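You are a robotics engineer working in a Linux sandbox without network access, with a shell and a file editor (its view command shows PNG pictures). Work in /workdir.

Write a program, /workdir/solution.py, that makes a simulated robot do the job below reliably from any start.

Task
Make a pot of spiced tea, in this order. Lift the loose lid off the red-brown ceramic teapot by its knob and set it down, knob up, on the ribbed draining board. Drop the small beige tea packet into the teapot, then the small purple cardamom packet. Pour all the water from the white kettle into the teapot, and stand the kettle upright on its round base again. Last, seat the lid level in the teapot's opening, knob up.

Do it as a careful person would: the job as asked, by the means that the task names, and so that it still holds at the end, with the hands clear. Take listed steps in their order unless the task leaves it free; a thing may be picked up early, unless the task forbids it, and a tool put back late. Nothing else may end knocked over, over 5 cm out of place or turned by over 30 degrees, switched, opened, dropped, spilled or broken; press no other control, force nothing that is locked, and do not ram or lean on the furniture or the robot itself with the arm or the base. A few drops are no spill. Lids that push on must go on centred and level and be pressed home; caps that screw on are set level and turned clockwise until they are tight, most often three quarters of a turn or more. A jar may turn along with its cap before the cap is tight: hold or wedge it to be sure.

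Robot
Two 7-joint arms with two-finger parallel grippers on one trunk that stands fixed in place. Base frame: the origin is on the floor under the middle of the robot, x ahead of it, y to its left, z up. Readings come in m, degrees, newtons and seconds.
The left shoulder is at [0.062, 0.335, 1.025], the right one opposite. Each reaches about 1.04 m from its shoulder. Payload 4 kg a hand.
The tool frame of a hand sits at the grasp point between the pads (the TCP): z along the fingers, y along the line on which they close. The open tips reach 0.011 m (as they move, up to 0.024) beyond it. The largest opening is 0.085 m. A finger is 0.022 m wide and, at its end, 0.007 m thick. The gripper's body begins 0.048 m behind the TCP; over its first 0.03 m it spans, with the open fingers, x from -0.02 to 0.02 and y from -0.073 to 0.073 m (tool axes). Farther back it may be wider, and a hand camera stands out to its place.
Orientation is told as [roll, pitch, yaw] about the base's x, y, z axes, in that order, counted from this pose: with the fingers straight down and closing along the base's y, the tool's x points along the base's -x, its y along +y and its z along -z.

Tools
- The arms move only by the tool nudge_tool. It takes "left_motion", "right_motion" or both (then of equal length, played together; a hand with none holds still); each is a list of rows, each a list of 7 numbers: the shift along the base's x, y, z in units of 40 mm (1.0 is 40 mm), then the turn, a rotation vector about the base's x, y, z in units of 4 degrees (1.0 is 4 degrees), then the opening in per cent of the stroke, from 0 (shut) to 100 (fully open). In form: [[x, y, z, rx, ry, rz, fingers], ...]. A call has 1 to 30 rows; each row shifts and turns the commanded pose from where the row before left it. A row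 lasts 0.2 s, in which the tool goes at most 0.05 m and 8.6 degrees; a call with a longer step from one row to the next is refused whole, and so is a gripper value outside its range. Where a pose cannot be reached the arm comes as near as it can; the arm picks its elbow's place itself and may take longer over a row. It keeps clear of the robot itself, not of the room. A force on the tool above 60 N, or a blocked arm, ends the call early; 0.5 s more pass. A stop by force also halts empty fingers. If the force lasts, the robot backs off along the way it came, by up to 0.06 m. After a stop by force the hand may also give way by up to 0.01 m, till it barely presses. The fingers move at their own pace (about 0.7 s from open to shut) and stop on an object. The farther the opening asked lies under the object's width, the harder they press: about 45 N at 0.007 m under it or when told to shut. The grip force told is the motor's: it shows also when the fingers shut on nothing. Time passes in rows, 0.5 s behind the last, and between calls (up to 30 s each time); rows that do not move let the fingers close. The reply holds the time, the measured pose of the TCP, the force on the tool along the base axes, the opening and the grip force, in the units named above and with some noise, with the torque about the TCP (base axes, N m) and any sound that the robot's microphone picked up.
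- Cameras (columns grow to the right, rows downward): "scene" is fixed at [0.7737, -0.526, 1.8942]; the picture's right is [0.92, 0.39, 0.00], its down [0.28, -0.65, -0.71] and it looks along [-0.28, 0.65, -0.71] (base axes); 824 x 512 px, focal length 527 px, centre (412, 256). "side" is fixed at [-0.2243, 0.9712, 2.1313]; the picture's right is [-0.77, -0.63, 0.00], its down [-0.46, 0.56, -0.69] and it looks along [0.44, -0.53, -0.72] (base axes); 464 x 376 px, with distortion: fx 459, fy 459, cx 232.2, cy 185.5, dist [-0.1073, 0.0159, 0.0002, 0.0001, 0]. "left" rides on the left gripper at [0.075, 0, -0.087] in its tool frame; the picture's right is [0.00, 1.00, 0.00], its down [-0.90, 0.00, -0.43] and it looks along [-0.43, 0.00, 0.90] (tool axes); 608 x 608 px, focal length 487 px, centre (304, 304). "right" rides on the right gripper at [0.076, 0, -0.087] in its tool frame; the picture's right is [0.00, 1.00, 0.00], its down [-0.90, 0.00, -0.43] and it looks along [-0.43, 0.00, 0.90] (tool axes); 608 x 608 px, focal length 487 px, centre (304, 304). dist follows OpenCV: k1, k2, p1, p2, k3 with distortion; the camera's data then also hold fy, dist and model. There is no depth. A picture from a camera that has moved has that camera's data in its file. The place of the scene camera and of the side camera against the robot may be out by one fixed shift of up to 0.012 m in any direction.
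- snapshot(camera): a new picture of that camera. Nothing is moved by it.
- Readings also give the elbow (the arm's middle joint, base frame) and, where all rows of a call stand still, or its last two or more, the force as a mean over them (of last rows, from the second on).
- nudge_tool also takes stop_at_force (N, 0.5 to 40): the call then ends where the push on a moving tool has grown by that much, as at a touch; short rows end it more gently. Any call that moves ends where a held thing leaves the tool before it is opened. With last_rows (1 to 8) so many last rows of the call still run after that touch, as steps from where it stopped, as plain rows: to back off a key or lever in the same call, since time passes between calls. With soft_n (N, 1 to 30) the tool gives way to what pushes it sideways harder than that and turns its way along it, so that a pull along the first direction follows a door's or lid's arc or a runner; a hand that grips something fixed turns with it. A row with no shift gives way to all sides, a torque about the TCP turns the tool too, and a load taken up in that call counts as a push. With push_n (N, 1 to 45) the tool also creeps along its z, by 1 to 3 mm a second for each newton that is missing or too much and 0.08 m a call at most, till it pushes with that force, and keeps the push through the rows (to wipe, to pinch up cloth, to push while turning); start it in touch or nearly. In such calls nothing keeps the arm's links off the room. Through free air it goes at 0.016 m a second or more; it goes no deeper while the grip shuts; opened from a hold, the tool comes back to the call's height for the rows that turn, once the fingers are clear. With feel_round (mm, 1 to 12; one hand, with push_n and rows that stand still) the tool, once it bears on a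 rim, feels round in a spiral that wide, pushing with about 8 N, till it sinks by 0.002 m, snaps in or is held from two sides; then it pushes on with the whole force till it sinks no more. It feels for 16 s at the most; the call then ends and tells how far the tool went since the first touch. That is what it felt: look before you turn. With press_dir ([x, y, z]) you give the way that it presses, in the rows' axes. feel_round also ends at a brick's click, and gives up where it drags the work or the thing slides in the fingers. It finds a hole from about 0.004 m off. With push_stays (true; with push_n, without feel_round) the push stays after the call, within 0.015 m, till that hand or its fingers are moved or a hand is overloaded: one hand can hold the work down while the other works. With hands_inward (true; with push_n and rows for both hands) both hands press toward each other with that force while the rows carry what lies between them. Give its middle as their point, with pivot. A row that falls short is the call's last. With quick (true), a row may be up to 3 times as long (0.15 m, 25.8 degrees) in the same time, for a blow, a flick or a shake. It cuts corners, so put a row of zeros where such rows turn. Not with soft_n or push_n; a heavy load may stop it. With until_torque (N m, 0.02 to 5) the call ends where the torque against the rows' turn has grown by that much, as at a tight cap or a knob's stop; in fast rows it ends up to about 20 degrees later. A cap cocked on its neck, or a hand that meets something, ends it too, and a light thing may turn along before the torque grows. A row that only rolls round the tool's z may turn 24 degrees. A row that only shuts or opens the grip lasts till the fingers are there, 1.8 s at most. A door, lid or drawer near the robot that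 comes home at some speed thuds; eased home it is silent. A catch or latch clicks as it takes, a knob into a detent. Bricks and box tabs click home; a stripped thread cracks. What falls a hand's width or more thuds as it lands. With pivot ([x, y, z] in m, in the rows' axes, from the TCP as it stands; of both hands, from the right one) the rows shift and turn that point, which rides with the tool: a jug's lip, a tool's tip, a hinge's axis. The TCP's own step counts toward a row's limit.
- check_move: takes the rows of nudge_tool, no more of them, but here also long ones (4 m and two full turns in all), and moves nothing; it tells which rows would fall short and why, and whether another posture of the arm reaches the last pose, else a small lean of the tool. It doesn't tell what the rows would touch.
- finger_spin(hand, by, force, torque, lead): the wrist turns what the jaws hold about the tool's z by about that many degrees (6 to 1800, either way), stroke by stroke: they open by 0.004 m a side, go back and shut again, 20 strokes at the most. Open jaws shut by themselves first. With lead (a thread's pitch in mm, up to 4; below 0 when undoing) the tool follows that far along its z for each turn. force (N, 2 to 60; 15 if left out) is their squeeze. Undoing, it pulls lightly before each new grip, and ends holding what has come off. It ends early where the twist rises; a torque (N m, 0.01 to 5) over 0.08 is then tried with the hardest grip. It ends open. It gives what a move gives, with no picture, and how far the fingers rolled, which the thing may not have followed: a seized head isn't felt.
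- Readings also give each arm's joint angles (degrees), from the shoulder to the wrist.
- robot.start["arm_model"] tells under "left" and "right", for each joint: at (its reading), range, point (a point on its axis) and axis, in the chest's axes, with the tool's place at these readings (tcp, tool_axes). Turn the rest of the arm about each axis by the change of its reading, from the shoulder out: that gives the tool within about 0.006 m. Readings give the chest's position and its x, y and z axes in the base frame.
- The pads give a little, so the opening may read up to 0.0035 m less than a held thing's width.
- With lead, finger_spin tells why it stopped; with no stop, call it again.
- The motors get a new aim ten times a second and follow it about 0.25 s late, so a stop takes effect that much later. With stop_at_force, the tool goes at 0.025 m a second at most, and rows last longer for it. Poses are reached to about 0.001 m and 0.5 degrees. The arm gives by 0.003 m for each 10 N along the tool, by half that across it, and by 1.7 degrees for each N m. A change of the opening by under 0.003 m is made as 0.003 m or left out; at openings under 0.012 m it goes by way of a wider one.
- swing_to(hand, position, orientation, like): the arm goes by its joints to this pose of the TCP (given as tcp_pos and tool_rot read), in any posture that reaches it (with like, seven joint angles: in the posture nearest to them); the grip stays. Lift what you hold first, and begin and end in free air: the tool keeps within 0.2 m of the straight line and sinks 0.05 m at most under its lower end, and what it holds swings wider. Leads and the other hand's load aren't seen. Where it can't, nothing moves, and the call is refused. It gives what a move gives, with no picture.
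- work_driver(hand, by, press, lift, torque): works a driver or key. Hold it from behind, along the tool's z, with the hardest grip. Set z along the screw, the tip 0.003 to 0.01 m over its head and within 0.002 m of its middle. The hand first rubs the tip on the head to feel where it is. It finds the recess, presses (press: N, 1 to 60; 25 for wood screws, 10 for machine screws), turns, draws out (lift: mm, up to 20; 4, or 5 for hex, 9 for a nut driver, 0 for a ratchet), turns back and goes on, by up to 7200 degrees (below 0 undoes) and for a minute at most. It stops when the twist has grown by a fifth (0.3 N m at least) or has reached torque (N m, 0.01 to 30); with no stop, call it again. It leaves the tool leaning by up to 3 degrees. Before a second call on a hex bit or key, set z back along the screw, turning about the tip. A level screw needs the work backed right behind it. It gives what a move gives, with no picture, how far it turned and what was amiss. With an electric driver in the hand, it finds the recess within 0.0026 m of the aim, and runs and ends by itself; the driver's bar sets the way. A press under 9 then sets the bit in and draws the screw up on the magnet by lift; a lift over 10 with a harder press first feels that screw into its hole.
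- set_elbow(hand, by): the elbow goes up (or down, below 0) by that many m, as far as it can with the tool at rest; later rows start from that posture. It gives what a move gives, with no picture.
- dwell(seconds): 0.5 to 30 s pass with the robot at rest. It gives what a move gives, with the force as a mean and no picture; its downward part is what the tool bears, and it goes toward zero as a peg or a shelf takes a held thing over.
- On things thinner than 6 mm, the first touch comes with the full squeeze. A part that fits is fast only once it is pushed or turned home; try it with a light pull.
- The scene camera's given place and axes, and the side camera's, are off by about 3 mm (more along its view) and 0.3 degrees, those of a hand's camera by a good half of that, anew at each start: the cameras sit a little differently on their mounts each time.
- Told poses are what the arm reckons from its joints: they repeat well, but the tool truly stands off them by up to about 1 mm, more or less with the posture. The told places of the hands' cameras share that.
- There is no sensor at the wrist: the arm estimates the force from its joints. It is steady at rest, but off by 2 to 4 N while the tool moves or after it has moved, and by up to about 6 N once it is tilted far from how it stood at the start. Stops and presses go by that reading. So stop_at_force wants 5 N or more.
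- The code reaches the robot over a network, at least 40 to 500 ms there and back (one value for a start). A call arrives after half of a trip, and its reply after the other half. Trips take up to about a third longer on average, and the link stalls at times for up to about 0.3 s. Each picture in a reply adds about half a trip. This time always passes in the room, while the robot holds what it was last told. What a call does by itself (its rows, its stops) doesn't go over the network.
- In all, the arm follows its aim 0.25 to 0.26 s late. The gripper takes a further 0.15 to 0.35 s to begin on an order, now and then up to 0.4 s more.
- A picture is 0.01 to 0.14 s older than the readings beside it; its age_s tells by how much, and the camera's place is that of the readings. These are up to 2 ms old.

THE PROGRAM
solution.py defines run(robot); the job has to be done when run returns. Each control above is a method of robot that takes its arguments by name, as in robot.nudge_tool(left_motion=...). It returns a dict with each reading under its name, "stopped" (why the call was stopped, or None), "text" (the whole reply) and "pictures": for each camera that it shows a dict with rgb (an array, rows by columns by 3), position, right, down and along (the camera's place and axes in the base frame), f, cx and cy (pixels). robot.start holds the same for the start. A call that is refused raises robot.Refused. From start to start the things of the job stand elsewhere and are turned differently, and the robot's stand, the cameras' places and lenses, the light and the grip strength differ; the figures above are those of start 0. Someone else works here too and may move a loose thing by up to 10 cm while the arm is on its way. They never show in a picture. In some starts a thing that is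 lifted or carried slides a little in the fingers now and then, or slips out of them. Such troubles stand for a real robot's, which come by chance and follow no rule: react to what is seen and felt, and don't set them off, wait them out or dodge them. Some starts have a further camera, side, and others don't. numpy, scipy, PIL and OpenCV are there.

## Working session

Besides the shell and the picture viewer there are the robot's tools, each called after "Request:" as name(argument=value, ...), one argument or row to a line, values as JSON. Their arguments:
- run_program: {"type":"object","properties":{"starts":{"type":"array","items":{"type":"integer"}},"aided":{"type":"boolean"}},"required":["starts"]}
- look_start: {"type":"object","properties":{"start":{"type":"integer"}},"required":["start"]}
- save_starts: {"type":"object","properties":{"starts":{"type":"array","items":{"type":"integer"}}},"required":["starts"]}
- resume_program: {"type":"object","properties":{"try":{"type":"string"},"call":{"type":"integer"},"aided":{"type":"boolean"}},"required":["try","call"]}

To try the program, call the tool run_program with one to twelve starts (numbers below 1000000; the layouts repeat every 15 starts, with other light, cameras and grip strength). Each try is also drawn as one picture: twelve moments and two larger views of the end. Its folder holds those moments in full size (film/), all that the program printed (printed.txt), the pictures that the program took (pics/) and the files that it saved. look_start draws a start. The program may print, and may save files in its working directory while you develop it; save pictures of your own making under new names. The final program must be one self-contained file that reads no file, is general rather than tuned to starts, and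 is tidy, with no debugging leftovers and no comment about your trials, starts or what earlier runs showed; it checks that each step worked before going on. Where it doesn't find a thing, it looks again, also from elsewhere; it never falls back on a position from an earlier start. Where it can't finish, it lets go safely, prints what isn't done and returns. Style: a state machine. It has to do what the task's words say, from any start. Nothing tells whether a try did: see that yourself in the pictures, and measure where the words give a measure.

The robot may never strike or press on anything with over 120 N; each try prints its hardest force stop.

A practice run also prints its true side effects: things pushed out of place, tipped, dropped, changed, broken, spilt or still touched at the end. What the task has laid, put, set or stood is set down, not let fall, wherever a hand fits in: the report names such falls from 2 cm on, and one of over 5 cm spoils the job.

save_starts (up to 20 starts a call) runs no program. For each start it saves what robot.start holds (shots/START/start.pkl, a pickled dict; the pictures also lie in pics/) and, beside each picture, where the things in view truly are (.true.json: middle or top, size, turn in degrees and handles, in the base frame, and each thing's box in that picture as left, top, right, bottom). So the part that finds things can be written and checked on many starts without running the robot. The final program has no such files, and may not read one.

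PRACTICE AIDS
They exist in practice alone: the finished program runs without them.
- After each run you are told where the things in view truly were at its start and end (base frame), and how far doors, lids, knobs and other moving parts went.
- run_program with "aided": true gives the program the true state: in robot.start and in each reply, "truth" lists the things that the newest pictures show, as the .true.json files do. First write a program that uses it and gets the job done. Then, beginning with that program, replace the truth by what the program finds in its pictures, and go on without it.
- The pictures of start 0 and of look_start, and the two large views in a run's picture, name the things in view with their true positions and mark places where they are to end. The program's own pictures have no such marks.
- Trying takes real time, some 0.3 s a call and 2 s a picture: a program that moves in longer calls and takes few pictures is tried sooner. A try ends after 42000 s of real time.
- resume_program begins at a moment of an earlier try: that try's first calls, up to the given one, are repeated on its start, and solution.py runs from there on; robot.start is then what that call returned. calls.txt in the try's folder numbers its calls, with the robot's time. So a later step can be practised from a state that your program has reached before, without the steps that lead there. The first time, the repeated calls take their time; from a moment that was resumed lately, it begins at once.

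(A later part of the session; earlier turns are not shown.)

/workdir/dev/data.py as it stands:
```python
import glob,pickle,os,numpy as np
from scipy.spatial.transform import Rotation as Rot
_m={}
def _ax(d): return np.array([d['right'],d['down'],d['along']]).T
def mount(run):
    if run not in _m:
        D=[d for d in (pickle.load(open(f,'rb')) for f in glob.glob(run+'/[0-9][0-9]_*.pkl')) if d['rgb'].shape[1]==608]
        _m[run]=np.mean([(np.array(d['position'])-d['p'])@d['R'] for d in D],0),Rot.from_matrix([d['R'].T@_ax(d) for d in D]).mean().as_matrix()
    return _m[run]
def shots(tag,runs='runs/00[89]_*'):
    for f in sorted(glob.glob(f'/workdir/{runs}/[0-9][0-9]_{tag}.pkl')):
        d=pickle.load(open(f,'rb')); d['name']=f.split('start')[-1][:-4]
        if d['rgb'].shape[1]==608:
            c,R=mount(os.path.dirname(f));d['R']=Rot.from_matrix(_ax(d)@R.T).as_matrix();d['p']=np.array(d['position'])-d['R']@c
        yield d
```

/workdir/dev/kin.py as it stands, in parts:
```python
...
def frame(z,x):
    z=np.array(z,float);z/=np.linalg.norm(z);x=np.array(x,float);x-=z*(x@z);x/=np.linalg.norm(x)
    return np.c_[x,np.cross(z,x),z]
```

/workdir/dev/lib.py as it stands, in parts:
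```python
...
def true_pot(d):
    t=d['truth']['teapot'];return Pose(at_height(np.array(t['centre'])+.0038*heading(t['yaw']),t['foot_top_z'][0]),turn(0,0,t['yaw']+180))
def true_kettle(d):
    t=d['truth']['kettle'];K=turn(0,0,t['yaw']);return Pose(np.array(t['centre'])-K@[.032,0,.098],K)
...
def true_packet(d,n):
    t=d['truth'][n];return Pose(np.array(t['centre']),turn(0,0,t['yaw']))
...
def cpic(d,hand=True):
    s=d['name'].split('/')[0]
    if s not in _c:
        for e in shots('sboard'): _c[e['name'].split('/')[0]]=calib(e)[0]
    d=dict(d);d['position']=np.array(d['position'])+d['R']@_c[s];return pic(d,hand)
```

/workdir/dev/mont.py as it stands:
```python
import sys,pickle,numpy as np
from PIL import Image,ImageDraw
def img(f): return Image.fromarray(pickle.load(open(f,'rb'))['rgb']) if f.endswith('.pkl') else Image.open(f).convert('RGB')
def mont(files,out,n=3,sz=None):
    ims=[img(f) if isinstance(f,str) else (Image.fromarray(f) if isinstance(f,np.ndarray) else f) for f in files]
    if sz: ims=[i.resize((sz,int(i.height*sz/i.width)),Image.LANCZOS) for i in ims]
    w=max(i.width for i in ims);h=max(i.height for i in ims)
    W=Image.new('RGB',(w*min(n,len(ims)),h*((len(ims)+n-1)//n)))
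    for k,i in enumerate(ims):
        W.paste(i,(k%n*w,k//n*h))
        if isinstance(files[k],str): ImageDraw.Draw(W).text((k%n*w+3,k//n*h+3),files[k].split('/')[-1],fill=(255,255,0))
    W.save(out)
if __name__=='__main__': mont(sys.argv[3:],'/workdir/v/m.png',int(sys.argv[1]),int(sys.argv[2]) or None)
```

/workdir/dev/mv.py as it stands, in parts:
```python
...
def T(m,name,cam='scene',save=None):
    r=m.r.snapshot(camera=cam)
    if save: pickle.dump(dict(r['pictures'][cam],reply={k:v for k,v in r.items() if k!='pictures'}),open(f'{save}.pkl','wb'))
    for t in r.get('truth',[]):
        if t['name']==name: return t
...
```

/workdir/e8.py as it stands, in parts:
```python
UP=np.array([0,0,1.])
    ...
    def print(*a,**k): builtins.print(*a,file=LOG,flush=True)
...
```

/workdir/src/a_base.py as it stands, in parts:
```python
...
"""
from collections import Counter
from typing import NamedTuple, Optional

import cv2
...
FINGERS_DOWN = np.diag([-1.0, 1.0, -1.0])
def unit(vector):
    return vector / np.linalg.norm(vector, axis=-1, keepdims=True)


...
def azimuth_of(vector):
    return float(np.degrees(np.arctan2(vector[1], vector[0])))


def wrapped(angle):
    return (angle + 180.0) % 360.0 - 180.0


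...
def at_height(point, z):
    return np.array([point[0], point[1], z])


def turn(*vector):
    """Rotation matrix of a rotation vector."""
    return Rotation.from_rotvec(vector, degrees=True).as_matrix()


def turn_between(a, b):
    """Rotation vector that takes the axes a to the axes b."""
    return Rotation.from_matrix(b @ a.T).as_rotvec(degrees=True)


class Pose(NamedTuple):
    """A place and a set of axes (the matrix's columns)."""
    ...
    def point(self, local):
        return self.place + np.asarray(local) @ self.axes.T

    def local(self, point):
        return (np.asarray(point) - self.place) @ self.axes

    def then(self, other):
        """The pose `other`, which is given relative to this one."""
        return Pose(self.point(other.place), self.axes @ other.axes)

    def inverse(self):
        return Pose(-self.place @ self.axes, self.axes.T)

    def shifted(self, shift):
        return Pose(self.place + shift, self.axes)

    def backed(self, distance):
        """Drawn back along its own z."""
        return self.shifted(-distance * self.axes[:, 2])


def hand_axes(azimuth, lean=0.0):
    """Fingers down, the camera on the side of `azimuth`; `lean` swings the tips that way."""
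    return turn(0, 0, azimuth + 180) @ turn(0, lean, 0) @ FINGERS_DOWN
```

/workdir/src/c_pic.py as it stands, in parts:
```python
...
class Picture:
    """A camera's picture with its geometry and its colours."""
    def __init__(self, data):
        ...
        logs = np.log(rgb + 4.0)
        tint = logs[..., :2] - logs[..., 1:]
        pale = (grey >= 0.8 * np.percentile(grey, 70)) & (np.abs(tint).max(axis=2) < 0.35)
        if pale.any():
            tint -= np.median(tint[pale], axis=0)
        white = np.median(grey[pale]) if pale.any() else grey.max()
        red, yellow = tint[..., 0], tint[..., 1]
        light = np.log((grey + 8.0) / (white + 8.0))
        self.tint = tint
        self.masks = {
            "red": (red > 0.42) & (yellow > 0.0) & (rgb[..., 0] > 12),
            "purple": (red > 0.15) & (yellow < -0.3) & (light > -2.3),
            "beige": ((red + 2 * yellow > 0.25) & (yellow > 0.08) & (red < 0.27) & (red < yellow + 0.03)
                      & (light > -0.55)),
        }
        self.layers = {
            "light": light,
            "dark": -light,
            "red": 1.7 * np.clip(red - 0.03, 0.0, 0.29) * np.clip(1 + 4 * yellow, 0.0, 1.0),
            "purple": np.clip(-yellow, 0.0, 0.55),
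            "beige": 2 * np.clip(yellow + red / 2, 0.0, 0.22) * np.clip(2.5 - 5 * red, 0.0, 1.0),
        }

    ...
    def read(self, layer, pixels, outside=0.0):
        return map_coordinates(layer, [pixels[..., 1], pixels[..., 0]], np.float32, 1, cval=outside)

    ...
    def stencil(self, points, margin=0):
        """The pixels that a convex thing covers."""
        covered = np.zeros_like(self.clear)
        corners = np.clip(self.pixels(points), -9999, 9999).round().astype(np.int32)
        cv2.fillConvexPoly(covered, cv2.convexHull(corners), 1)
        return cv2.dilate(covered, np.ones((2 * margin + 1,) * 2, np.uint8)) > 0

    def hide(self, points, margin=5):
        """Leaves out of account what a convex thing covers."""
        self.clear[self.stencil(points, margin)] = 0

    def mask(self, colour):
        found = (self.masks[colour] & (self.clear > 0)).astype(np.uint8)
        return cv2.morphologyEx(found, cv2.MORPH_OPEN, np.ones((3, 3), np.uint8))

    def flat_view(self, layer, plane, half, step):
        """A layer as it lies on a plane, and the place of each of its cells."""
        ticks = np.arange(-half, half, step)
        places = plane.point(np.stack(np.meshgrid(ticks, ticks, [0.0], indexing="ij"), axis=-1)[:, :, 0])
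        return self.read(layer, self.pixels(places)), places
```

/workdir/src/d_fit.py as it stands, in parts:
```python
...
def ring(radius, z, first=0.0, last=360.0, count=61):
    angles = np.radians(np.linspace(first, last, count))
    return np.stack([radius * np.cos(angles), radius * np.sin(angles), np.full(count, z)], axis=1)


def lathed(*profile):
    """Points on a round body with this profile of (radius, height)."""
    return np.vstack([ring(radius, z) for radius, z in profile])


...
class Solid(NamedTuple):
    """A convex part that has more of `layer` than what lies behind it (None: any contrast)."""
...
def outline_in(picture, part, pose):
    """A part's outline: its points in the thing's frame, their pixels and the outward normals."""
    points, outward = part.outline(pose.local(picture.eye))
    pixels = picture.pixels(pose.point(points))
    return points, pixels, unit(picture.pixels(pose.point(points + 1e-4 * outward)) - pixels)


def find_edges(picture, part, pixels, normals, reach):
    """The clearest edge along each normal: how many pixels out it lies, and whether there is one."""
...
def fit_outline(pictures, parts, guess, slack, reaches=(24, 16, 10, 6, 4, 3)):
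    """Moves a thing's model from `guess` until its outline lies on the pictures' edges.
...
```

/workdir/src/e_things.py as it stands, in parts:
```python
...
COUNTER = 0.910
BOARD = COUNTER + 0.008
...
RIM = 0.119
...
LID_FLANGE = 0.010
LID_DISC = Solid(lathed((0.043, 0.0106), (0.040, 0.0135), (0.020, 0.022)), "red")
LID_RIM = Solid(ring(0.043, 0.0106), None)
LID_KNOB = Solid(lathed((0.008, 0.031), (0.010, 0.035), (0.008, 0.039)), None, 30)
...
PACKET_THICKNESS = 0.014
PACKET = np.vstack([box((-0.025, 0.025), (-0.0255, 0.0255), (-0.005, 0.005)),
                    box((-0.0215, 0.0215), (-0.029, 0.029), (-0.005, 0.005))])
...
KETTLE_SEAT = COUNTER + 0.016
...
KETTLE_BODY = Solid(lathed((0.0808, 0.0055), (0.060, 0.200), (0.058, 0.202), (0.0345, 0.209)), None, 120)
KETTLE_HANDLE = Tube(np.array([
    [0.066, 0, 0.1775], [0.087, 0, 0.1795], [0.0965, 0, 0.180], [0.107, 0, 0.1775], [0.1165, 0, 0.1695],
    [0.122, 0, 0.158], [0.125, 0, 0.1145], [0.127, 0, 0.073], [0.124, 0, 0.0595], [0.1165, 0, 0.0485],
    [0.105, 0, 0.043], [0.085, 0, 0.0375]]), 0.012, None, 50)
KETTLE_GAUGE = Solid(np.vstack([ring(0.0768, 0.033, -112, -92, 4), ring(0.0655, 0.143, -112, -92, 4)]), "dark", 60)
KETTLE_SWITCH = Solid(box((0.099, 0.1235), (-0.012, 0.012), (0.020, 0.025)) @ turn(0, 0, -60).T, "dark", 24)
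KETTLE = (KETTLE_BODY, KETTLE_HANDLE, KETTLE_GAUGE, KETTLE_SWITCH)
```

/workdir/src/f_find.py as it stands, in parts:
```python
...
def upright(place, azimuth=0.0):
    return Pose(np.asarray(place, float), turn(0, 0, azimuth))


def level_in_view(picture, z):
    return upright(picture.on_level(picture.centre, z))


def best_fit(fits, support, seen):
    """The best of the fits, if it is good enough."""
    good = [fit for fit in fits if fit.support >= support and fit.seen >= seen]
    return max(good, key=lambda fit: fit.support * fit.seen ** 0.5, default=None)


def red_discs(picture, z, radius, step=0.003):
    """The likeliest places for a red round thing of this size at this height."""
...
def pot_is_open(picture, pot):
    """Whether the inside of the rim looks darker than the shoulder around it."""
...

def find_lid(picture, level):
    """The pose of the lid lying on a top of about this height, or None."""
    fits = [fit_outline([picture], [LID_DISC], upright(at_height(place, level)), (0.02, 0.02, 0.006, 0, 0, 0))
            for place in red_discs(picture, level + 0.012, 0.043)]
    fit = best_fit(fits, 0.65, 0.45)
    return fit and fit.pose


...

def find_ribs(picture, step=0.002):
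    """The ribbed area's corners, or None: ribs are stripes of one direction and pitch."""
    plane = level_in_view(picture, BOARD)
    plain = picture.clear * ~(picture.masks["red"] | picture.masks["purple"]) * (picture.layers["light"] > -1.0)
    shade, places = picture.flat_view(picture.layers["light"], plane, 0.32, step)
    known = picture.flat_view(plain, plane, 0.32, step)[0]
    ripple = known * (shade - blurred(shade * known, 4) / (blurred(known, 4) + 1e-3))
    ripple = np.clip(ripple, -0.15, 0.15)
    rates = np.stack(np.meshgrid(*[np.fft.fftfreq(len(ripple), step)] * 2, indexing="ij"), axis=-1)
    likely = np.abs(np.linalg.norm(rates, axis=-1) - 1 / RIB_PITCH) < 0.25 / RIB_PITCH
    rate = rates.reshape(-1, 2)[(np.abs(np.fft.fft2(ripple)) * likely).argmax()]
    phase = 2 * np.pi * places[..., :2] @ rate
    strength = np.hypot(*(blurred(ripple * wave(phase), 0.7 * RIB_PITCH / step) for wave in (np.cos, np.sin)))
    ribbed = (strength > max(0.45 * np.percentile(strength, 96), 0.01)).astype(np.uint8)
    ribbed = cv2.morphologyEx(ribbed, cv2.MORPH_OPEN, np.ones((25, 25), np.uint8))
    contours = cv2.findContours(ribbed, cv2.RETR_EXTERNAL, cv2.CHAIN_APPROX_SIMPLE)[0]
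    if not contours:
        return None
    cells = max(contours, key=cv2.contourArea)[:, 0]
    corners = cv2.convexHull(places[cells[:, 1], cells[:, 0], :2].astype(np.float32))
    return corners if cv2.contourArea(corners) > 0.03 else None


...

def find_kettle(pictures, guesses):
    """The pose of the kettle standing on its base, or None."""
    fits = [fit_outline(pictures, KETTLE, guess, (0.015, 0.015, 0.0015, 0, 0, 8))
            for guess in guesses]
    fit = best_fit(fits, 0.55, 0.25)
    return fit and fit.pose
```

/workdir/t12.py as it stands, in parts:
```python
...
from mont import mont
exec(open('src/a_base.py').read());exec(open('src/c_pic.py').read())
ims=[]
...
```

View /workdir/v/m.png

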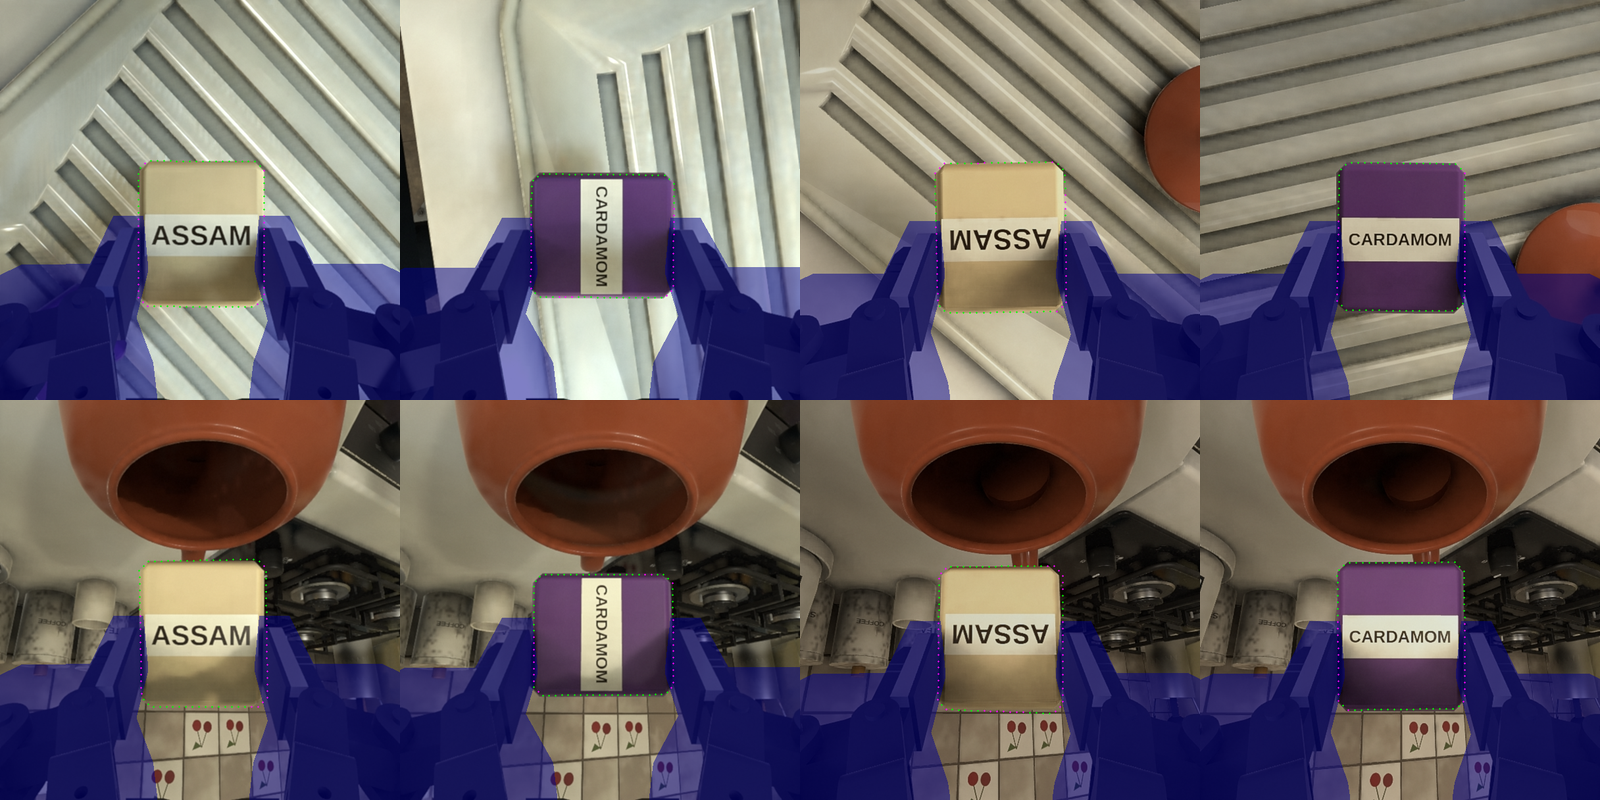

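```bash
cd /workdir; sed -i 's/"purple": np.clip(-yellow, 0.0, 0.55)/"purple": 1.7 * np.clip(-yellow - 0.03, 0.0, 0.29)/' src/c_pic.py; cat > t29.py <<'E'
exec(open('dev/lib.py').read())
for tag in('mouth','inpot'):
    for d in shots(tag):
        p=cpic(d);T=true_pot(d);m=p.stencil(T.point(ring(.034,RIM)));r,y,l=p.tint[...,0],p.tint[...,1],p.layers['light']
        def fr(x): return cv2.morphologyEx((x&m).astype(np.uint8),cv2.MORPH_OPEN,np.ones((7,7),np.uint8)).sum()/m.sum()*100
        print(d['name'].ljust(12),'purple %.0f'%fr((y<-.12)&(r>.1)),'beige %.0f %.0f %.0f'%(fr((y>.2)&(r<y+.1)),fr((y>.25)&(r<y+.2)),fr((y>.2)&(l>-1.8)&(r<.6))),'light',np.percentile(l[m],[10,50,90]),end=' | ' if int(d['name'].split('/')[1][:2])<13 else '\n')
for tag in('lidhi','end'):
    for d in shots(tag):
        if tag=='lidhi' and int(d['name'].split('/')[1][:2])>10: continue
        p=cpic(d);T=true_pot(d).shifted(UP*.109)
        f=fit_outline([p],[LID_RIM,LID_KNOB],T,(.003,.003,.001,0,0,0),(8,5,3));g=fit_outline([p],[LID_RIM,LID_KNOB],T.shifted([.008,0,.005]),(.003,.003,.001,0,0,0),(8,5,3))
        print(d['name'],(f.pose.place-T.place)*1000,'%.2f wrong %.2f'%(f.support,g.support),end=' | ')
E
python3 t29.py
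```

```text
1/10_mouth   purple 0 beige 0 0 0 light [-2.4 -2.   0.2] | 1/16_mouth   purple 48 beige 24 23 23 light [-2.4 -1.  -0.5]
6/10_mouth   purple 0 beige 0 0 0 light [-2.5 -2.2  0.2] | 6/16_mouth   purple 48 beige 12 12 11 light [-2.6 -1.3 -0.4]
20/10_mouth  purple 0 beige 0 0 0 light [-2.2 -2.  -1.8] | 20/16_mouth  purple 0 beige 23 19 24 light [-2.3 -1.9 -1. ]
22/10_mouth  purple 0 beige 0 6 0 light [-2.2 -2.  -1.7] | 22/16_mouth  purple 0 beige 28 39 30 light [-2.4 -1.9 -1.1]
23/10_mouth  purple 0 beige 0 0 0 light [-2.3 -2.2 -1.9] | 23/16_mouth  purple 0 beige 23 24 23 light [-2.3 -2.2 -1.4]
24/10_mouth  purple 0 beige 0 0 0 light [-2.2 -2.1 -1.9] | 24/16_mouth  purple 0 beige 23 28 28 light [-2.4 -2.  -1.3]
27/10_mouth  purple 0 beige 0 0 0 light [-2.4 -2.2 -2. ] | 27/16_mouth  purple 0 beige 24 24 23 light [-2.5 -2.2 -1.3]
1/12_inpot   purple 0 beige 24 19 24 light [-2.3 -1.8 -0.8] | 1/18_inpot   purple 28 beige 7 3 7 light [-2.4 -1.9 -0.8]
6/12_inpot   purple 0 beige 13 13 14 light [-2.4 -2.1 -1.3] | 6/18_inpot   purple 13 beige 13 13 13 light [-2.5 -2.2 -1.3]
20/12_inpot  purple 0 beige 23 22 22 light [-2.4 -2.1 -1. ] | 20/18_inpot  purple 24 beige 0 0 0 light [-2.5 -2.2 -1.3]
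22/12_inpot  purple 0 beige 25 31 22 light [-2.4 -2.1 -1.1] | 22/18_inpot  purple 11 beige 20 24 17 light [-2.4 -2.1 -1.3]
23/12_inpot  purple 0 beige 29 29 28 light [-2.4 -2.1 -1.4] | 23/18_inpot  purple 20 beige 27 28 27 light [-2.5 -1.8 -1.3]
24/12_inpot  purple 0 beige 24 23 23 light [-2.5 -2.2 -1.4] | 24/18_inpot  purple 22 beige 1 2 2 light [-2.5 -2.2 -1.6]
27/12_inpot  purple 0 beige 23 23 21 light [-2.5 -2.3 -1.2] | 27/18_inpot  purple 25 beige 2 3 0 light [-2.6 -2.3 -1.4]
1/03_lidhi [-0.1  1.1  0.8] 0.85 wrong 0.53 | 6/03_lidhi [-0.1  0.1  0.5] 0.81 wrong 0.77 | 20/03_lidhi [-1.3  0.1  0.6] 0.85 wrong 0.36 | 21/03_lidhi [ 0.3 -0.4  0.5] 0.88 wrong 0.91 | 22/03_lidhi [-0.9 -0.2  0.7] 0.85 wrong 0.26 | 23/03_lidhi [-0.8  0.8  0.5] 0.75 wrong 0.54 | 24/03_lidhi [0.6 0.9 0.7] 0.88 wrong 0.86 | 25/03_lidhi [-1.1 -0.9  0.6] 0.79 wrong 0.40 | 26/03_lidhi [ 0.4 -0.8  0.7] 0.88 wrong 0.68 | 27/03_lidhi [-0.2  0.7  0.3] 0.78 wrong 0.93 | 20/36_end [-0.2 -0.9  0.6] 0.90 wrong 0.95 | 23/36_end [1.2 3.5 0.2] 0.89 wrong 0.92 | 24/36_end [1.8 0.4 0.6] 0.94 wrong 0.95 | 27/36_end [-1.   0.4  0.3] 0.81 wrong 0.81 | 
```

```bash
cd /workdir; sed -i 's/d\[.name.\].split(.\/.)\[1\]\[:2\])<12)!=(c==.beige.): continue/&/' t22a.py; cat > t30.py <<'E'
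exec(open('dev/lib.py').read())
for tag in('pkhi','pklo'):
  for n,c in(('assam packet','beige'),('cardamom packet','purple')):
    E=[]
    for d in shots(tag):
        if (int(d['name'].split('/')[1][:2])<12)!=(c=='beige'): continue
        T=true_packet(d,n);f=fit_outline([cpic(d)],[Solid(PACKET,c)],T,(.01,.01,.02,0,0,5));E.append([*(f.pose.place-T.place)*1000,f.support*100])
    print(tag,c,np.mean(E,0),np.std(E,0))
# base
V=[.0895,-.016,.0895,.007];D=[(cpic(d),true_kettle(d),d) for t in('k0','k1') for d in shots(t)]
for p,T,d in D: p.hide(T.point(KETTLE_BODY.points),2);p.hide(T.point(KETTLE_SWITCH.points),2)
base=lambda:Solid(lathed(V[:2],V[2:]),None,120)
def sc():
    t=0
    for p,T,d in D:
        pts,px,n=outline_in(p,base(),T);g,f=find_edges(p,base(),px,n,4);t+=(f/(1+(g/1.5)**2)).sum()
    return t
best=sc()
for st in(.001,.0005):
    for i in range(4):
        for sg in(1,-1):
            for _ in range(4):
                V[i]+=sg*st;x=sc()
                if x>best+1: best=x
                else: V[i]-=sg*st;break
print(np.array(V)*1000)
for p,T,d in D[:7]:
    f=fit_outline([p],[base()],T.shifted([.006,-.006,0]),(.02,.02,.001,0,0,0),(16,10,6,4,3));print((f.pose.place-T.place)*1000,'%.2f %.2f'%(f.support,f.seen))
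E
python3 t30.py; grep -n "check_move" -r e*.py t*.py | head -3; head -c 600 runs/009_start20/calls.txt
```

```text
pkhi beige [-0.9  0.1  4.6 87.9] [0.3 0.6 2.6 7.7]
pkhi purple [ 0.6 -0.1 -1.9 99.3] [0.8 0.8 1.4 1.3]
pklo beige [-0.8 -0.2  0.8 86.2] [0.3 0.8 1.3 7.6]
pklo purple [ 0.4 -0.2 -2.7 97.7] [0.8 0.6 0.7 5.7]
[ 89.5 -16.5  88.5   7. ]
[ 1.8 -1.3  0.1] 0.94 0.55
[-0.7 -0.9  0. ] 0.91 0.54
[ 1.2 -1.6  0. ] 0.92 0.55
[ 1.2 -2.2 -0. ] 0.97 0.54
[0.7 2.1 0. ] 0.97 0.55
[0.6 1.6 0.1] 0.88 0.54
[-0.4 -0.3  0. ] 0.93 0.56
1 11.5 s swing_to
2 11.8 s snapshot
3 18.0 s swing_to
4 18.3 s snapshot
5 19.9 s nudge_tool
6 24.7 s swing_to
7 25.0 s snapshot
8 26.4 s nudge_tool
9 26.8 s snapshot
10 28.4 s nudge_tool
11 30.5 s nudge_tool
12 32.1 s nudge_tool
13 36.2 s nudge_tool
14 38.8 s nudge_tool
15 39.1 s snapshot
16 40.5 s nudge_tool
17 42.1 s nudge_tool
18 43.7 s nudge_tool
19 45.3 s nudge_tool
20 45.6 s snapshot
21 47.4 s nudge_tool
22 52.1 s swing_to
23 52.4 s snapshot
24 54.2 s nudge_tool
25 54.5 s snapshot
26 56.3 s nudge_tool
27 57.9 s nudge_tool
28 59.5 s nudge_tool
29 59.9 s snapshot
30 61.8 s nudge_tool
31 65
```

```bash
cd /workdir; python3 - <<'E'
s=open('src/a_base.py').read()
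s=s.replace("from collections import Counter\n","from collections import Counter\nfrom enum import Enum\n")
open('src/a_base.py','w').write(s)
s=open('src/c_pic.py').read()
s=s.replace('''        self.tint = tint
        self.masks = {''','''        self.masks = {''').replace('''                      & (light > -0.55)),
''','''                      & (light > -0.55)),
            "beige in the pot": (yellow > 0.2) & (red < yellow + 0.1),
            "purple in the pot": (red > 0.1) & (yellow < -0.12),
''')
s=s.replace('''    def mask(self, colour):
        found = (self.masks[colour] & (self.clear > 0)).astype(np.uint8)
        return cv2.morphologyEx(found, cv2.MORPH_OPEN, np.ones((3, 3), np.uint8))''','''    def mask(self, colour, grain=3):
        found = (self.masks[colour] & (self.clear > 0)).astype(np.uint8)
        return cv2.morphologyEx(found, cv2.MORPH_OPEN, np.ones((grain, grain), np.uint8))''')
open('src/c_pic.py','w').write(s)
s=open('src/e_things.py').read()
s=s.replace("KETTLE = (KETTLE_BODY, KETTLE_HANDLE, KETTLE_GAUGE, KETTLE_SWITCH)\n","KETTLE = (KETTLE_BODY, KETTLE_HANDLE, KETTLE_GAUGE, KETTLE_SWITCH)\nKETTLE_BASE = Solid(lathed((0.0895, -0.016), (0.0885, 0.007)), None, 120)\n")
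open('src/e_things.py','w').write(s)
s=open('src/f_find.py').read()
a=s.index('def find_lid');b=s.index('def find_ribs')
s=s[:a]+'''def find_lid(picture):
    """The pose of the lid lying on the board or the counter, or None."""
    fits = [fit_outline([picture], [LID_DISC], upright(at_height(place, BOARD)), (0.02, 0.02, 0.006, 0, 0, 0))
            for place in red_discs(picture, BOARD + 0.012, 0.043)]
    fit = best_fit(fits, 0.65, 0.45)
    return fit and fit.pose


def lid_seat(pot):
    return upright(pot.point([0, 0, RIM - LID_FLANGE]))


def find_lid_on_pot(picture, pot):
    """The pose of the lid in the teapot's opening, or None."""
    if pot_is_open(picture, pot):
        return None
    fit = fit_outline([picture], [LID_RIM, LID_KNOB], lid_seat(pot), (0.003, 0.003, 0.001, 1, 1, 0), (10, 6, 4, 3))
    return fit.pose if fit.support > 0.5 else None


def find_packet(picture, colour):
    """The pose of a packet lying on the board or the counter, or None."""
    middle = BOARD + PACKET_THICKNESS / 2
    view, places = picture.flat_view(picture.mask(colour), level_in_view(picture, middle), 0.4, 0.001)
    over_label = cv2.getStructuringElement(cv2.MORPH_ELLIPSE, (25, 25))
    patches = cv2.morphologyEx((view > 0.5).astype(np.uint8), cv2.MORPH_CLOSE, over_label)
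    fits = []
    for contour in cv2.findContours(patches, cv2.RETR_EXTERNAL, cv2.CHAIN_APPROX_NONE)[0]:
        corners = places[contour[:, 0, 1], contour[:, 0, 0], :2].astype(np.float32)
        centre, sides, azimuth = cv2.minAreaRect(corners)
        if 0.035 < min(sides) and max(sides) < 0.085:
            guesses = [upright(at_height(centre, middle), azimuth + quarter) for quarter in (0, 90)]
            fits += [fit_outline([picture], [Solid(PACKET, colour)], guess, (0.01, 0.01, 0.004, 0, 0, 15))
                     for guess in guesses]
    fit = best_fit(fits, 0.5, 0.6)
    return fit and fit.pose


def packet_in_pot(picture, pot, colour):
    inside = picture.stencil(pot.point(ring(0.034, RIM)))
    return picture.mask(colour + " in the pot", 7)[inside].sum() > 0.03 * inside.sum()


'''+s[b:]
a=s.index('def find_kettle')
s=s[:a]+'''def find_kettle(pictures, guesses, lean=0.0):
    """The pose of the kettle standing on its base, leaning by `lean` at most, or None."""
    slack = (0.015, 0.015, 0.0015 + 0.001 * lean, lean, lean, 8)
    fit = best_fit([fit_outline(pictures, KETTLE, guess, slack) for guess in guesses], 0.55, 0.25)
    return fit and fit.pose


def find_base(picture, kettle):
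    """Where the kettle stands when it is in the middle of the base under it, or None."""
    for part in (KETTLE_BODY, KETTLE_SWITCH):
        picture.hide(kettle.point(part.points), 2)
    guess = upright(at_height(kettle.place, KETTLE_SEAT), azimuth_of(kettle.axes[:, 0]))
    fit = fit_outline([picture], [KETTLE_BASE], guess, (0.02, 0.02, 0.001, 0, 0, 0))
    return fit.pose if fit.support > 0.7 and fit.seen > 0.3 else None


def measure_held(picture, parts, guess, pivot, slack):
    """Fits a held thing that may have slid along and turned about the grip at `pivot`."""
    about = Pose(guess.local(pivot), np.eye(3))
    parts = [part._replace(points=about.local(part.points)) for part in parts]
    fit = fit_outline([picture], parts, guess.then(about), slack, (40, 28, 18, 12, 8, 5, 3))
    return fit._replace(pose=fit.pose.then(about.inverse()))


'''
open('src/f_find.py','w').write(s)
E
cat > src/g_arm.py <<'E'
# ---------------------------------------------------------------------------- the arm

SHOULDER = np.array([0.062, 0.335, 1.025])
WRIST_BEHIND = 0.309
STROKE = 0.085
CAMERA = np.array([0.075, 0.0, -0.087])
ABOVE_FINGERS = np.array([-0.235, 0.0, 0.972])  # the camera's line of sight that the fingers leave free
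LEVEL_HAND_POSTURE = [-36, 19, -39, 107, 95, 33, -101]
TRAVEL_HEIGHT = COUNTER + 0.25


class Setback(Exception):
    """A step did not work."""


def tip_reach(width):
    """How far the finger tips stand beyond the TCP at this opening."""
    return 0.024 - 0.057 * (1 - np.sqrt(1 - (width / 0.114 - 0.1045) ** 2))


def finger_pads(width):
    """The dark pads and the pale plates that carry them, in the tool's frame."""
    tip, parts = tip_reach(width) - 0.0013, []
    corner = ring(0.0048, 0.0, 0, 90, 5)[:, :2] + (0.0059, tip - 0.0048)
    face = np.vstack([corner, [(0.0107, tip - 0.037)]])
    for side in (1, -1):
        front, back, outside = side * (width / 2 + np.array([0.0, 0.0016, 0.0068]))
        parts.append(Solid(np.vstack([box((x, -x), (front, back), [z]) for x, z in face]), "dark", 60))
        parts.append(Solid(box([0.0107], (back, outside), (tip - 0.037, tip - 0.0024)), "light", 50))
    return parts


def finger_blocks(width):
    """Each finger and its knuckle as convex blocks, in the tool's frame."""
    tip, half = tip_reach(width), width / 2
    finger = box((-0.012, 0.012), (half, half + 0.009), (tip, tip - 0.04))
    knuckle = np.vstack([box((-0.019, 0.019), (half + 0.002, half + 0.022), [tip - 0.044]),
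                         box((-0.02, 0.02), (0.012, 0.073), [-0.051])])
    return [block * (1, side, 1) for block in (finger, knuckle) for side in (1, -1)]


def wrist_distance(pose):
    return np.linalg.norm(pose.backed(WRIST_BEHIND).place - SHOULDER)


def within_reach(pose):
    return 0.27 < wrist_distance(pose) < 0.715


def elbow_up_posture(pose):
    """Rough joint angles for a pose with the fingers more or less down."""
    bearing = azimuth_of(pose.backed(WRIST_BEHIND).place - SHOULDER)
    roll = wrapped(bearing - azimuth_of(pose.axes[:, 1]) + -90.0)
    return [-bearing, 20, 0, 90, 0, 70, roll]


def viewing(target, distance, azimuth=0.0, lean=15.0):
    """The hand's pose for a clear picture of `target`."""
    axes = hand_axes(azimuth, lean)
    return Pose(target - axes @ (CAMERA + distance * ABOVE_FINGERS), axes)


class Arm:
    """The left arm, its gripper and the cameras."""

    def __init__(self, robot):
        self.robot = robot
        self.camera_shift = np.zeros(3)
        self._note(robot.start)
        self.opening = min(self.width, STROKE)

    def _note(self, reply):
        axes = Rotation.from_euler("xyz", reply["left_tool_rot"], degrees=True).as_matrix() @ FINGERS_DOWN
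        self.pose = Pose(np.array(reply["left_tcp_pos"], float), axes)
        self.width = reply["left_width"]
        self.grip_force = reply["left_grip_force"]
        return reply

    def _call(self, control, **arguments):
        try:
            return self._note(getattr(self.robot, control)(**arguments))
        except self.robot.Refused as refusal:
            raise Setback(f"{control} was refused: {refusal}") from refusal

    def _nudge(self, stops, **options):
        """One row to each stop; returns why the call was stopped, or None."""
        rows = [[*(b.place - a.place) / 0.04, *turn_between(a.axes, b.axes) / 4, 100 * self.opening / STROKE]
                for a, b in zip([self.pose, *stops], stops)]
        return self._call("nudge_tool", left_motion=np.array(rows).tolist(), **options)["stopped"]

    def _stops(self, poses, pace, spin):
        stops = []
        for a, b in zip([self.pose, *poses], poses):
            shift, rotation = b.place - a.place, turn_between(a.axes, b.axes)
            count = int(max(np.linalg.norm(shift) / pace, np.linalg.norm(rotation) / spin) + 0.999) or 1
            stops += [Pose(a.place + share * shift, turn(*share * rotation) @ a.axes)
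                      for share in np.arange(1, count + 1) / count]
        return stops

    def _expect(self, pose, stopped):
        if stopped:
            raise Setback(stopped)
        if np.linalg.norm(self.pose.place - pose.place) > 0.008 or \
                np.linalg.norm(turn_between(self.pose.axes, pose.axes)) > 4:
            raise Setback("the arm fell short of a pose")

    def move(self, *poses, pace=0.03, spin=7.0):
        """Goes through the poses on straight lines, by at most `pace` and `spin` a row."""
        stops = self._stops(poses, pace, spin)
        for first in range(0, len(stops), 30):
            batch = stops[first:first + 30]
            self._expect(batch[-1], self._nudge(batch))

    def feel(self, pose, force, pace=0.002):
        """Creeps toward a pose until it meets that force; returns the distance left."""
        self._nudge(self._stops([pose], pace, 2.0)[:30], stop_at_force=force)
        return np.linalg.norm(self.pose.place - pose.place)

    def swing(self, pose, posture=None):
        """Goes to a pose in free air by the joints, having risen above the things on the counter."""
        if not within_reach(pose):
            raise Setback("a pose is out of reach")
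        self.rise()
        orientation = Rotation.from_matrix(pose.axes @ FINGERS_DOWN).as_euler("xyz", degrees=True)
        reply = self._call("swing_to", hand="left", position=pose.place.tolist(), orientation=orientation.tolist(),
                           like=[float(angle) for angle in posture or elbow_up_posture(pose)])
        self._expect(pose, reply["stopped"])

    def rise(self):
        """Goes up to the travel height, nearer to the shoulder if need be."""
        if self.pose.place[2] < TRAVEL_HEIGHT - 0.02:
            self.move(drawn_in(Pose(at_height(self.pose.place, TRAVEL_HEIGHT), self.pose.axes)))

    def grip(self, opening):
        self.opening = float(np.clip(opening, 0.0, STROKE))
        self._nudge([self.pose])

    def dwell(self, seconds):
        self._call("dwell", seconds=seconds)

    def look(self, camera="left", fingers_in_front=True):
        data = self._call("snapshot", camera=camera)["pictures"][camera]
        picture = Picture(data)
        if camera == "left":
            picture.eye += self.pose.axes @ self.camera_shift
            for block in finger_blocks(self.width)[0 if fingers_in_front else 2:]:
                picture.hide(self.pose.point(block), 5 if fingers_in_front else 0)
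        return picture

    def calibrate(self):
        """Finds how the hand's camera sits on its mount from where it sees the open fingers."""
        picture = self.look()
        picture.clear[:] = 1
        fit = fit_outline([picture], finger_pads(self.width), self.pose, (0.003, 0.003, 0.003, 0, 0, 0))
        if fit.support > 0.7:
            self.camera_shift -= self.pose.local(fit.pose.place)
        return fit.support > 0.7


def drawn_in(pose):
    """The pose, shifted level toward the shoulder until the arm reaches it."""
    inward = unit(at_height(SHOULDER - pose.backed(WRIST_BEHIND).place, 0.0))
    for distance in np.arange(0.0, 0.2, 0.01):
        if wrist_distance(pose.shifted(distance * inward)) < 0.71:
            break
    return pose.shifted(distance * inward)


E
python3 - <<'E'
exec(open('/workdir/dev/lib.py').read())
for az,l in((0,0),(40,25),(-90,-45),(170,25)): print(az,azimuth_of(hand_axes(az,l)[:,1]))
E
```

```text
0 -90.00000000000001
40 -50.00000000000001
-90 180.0
170 80.0
```

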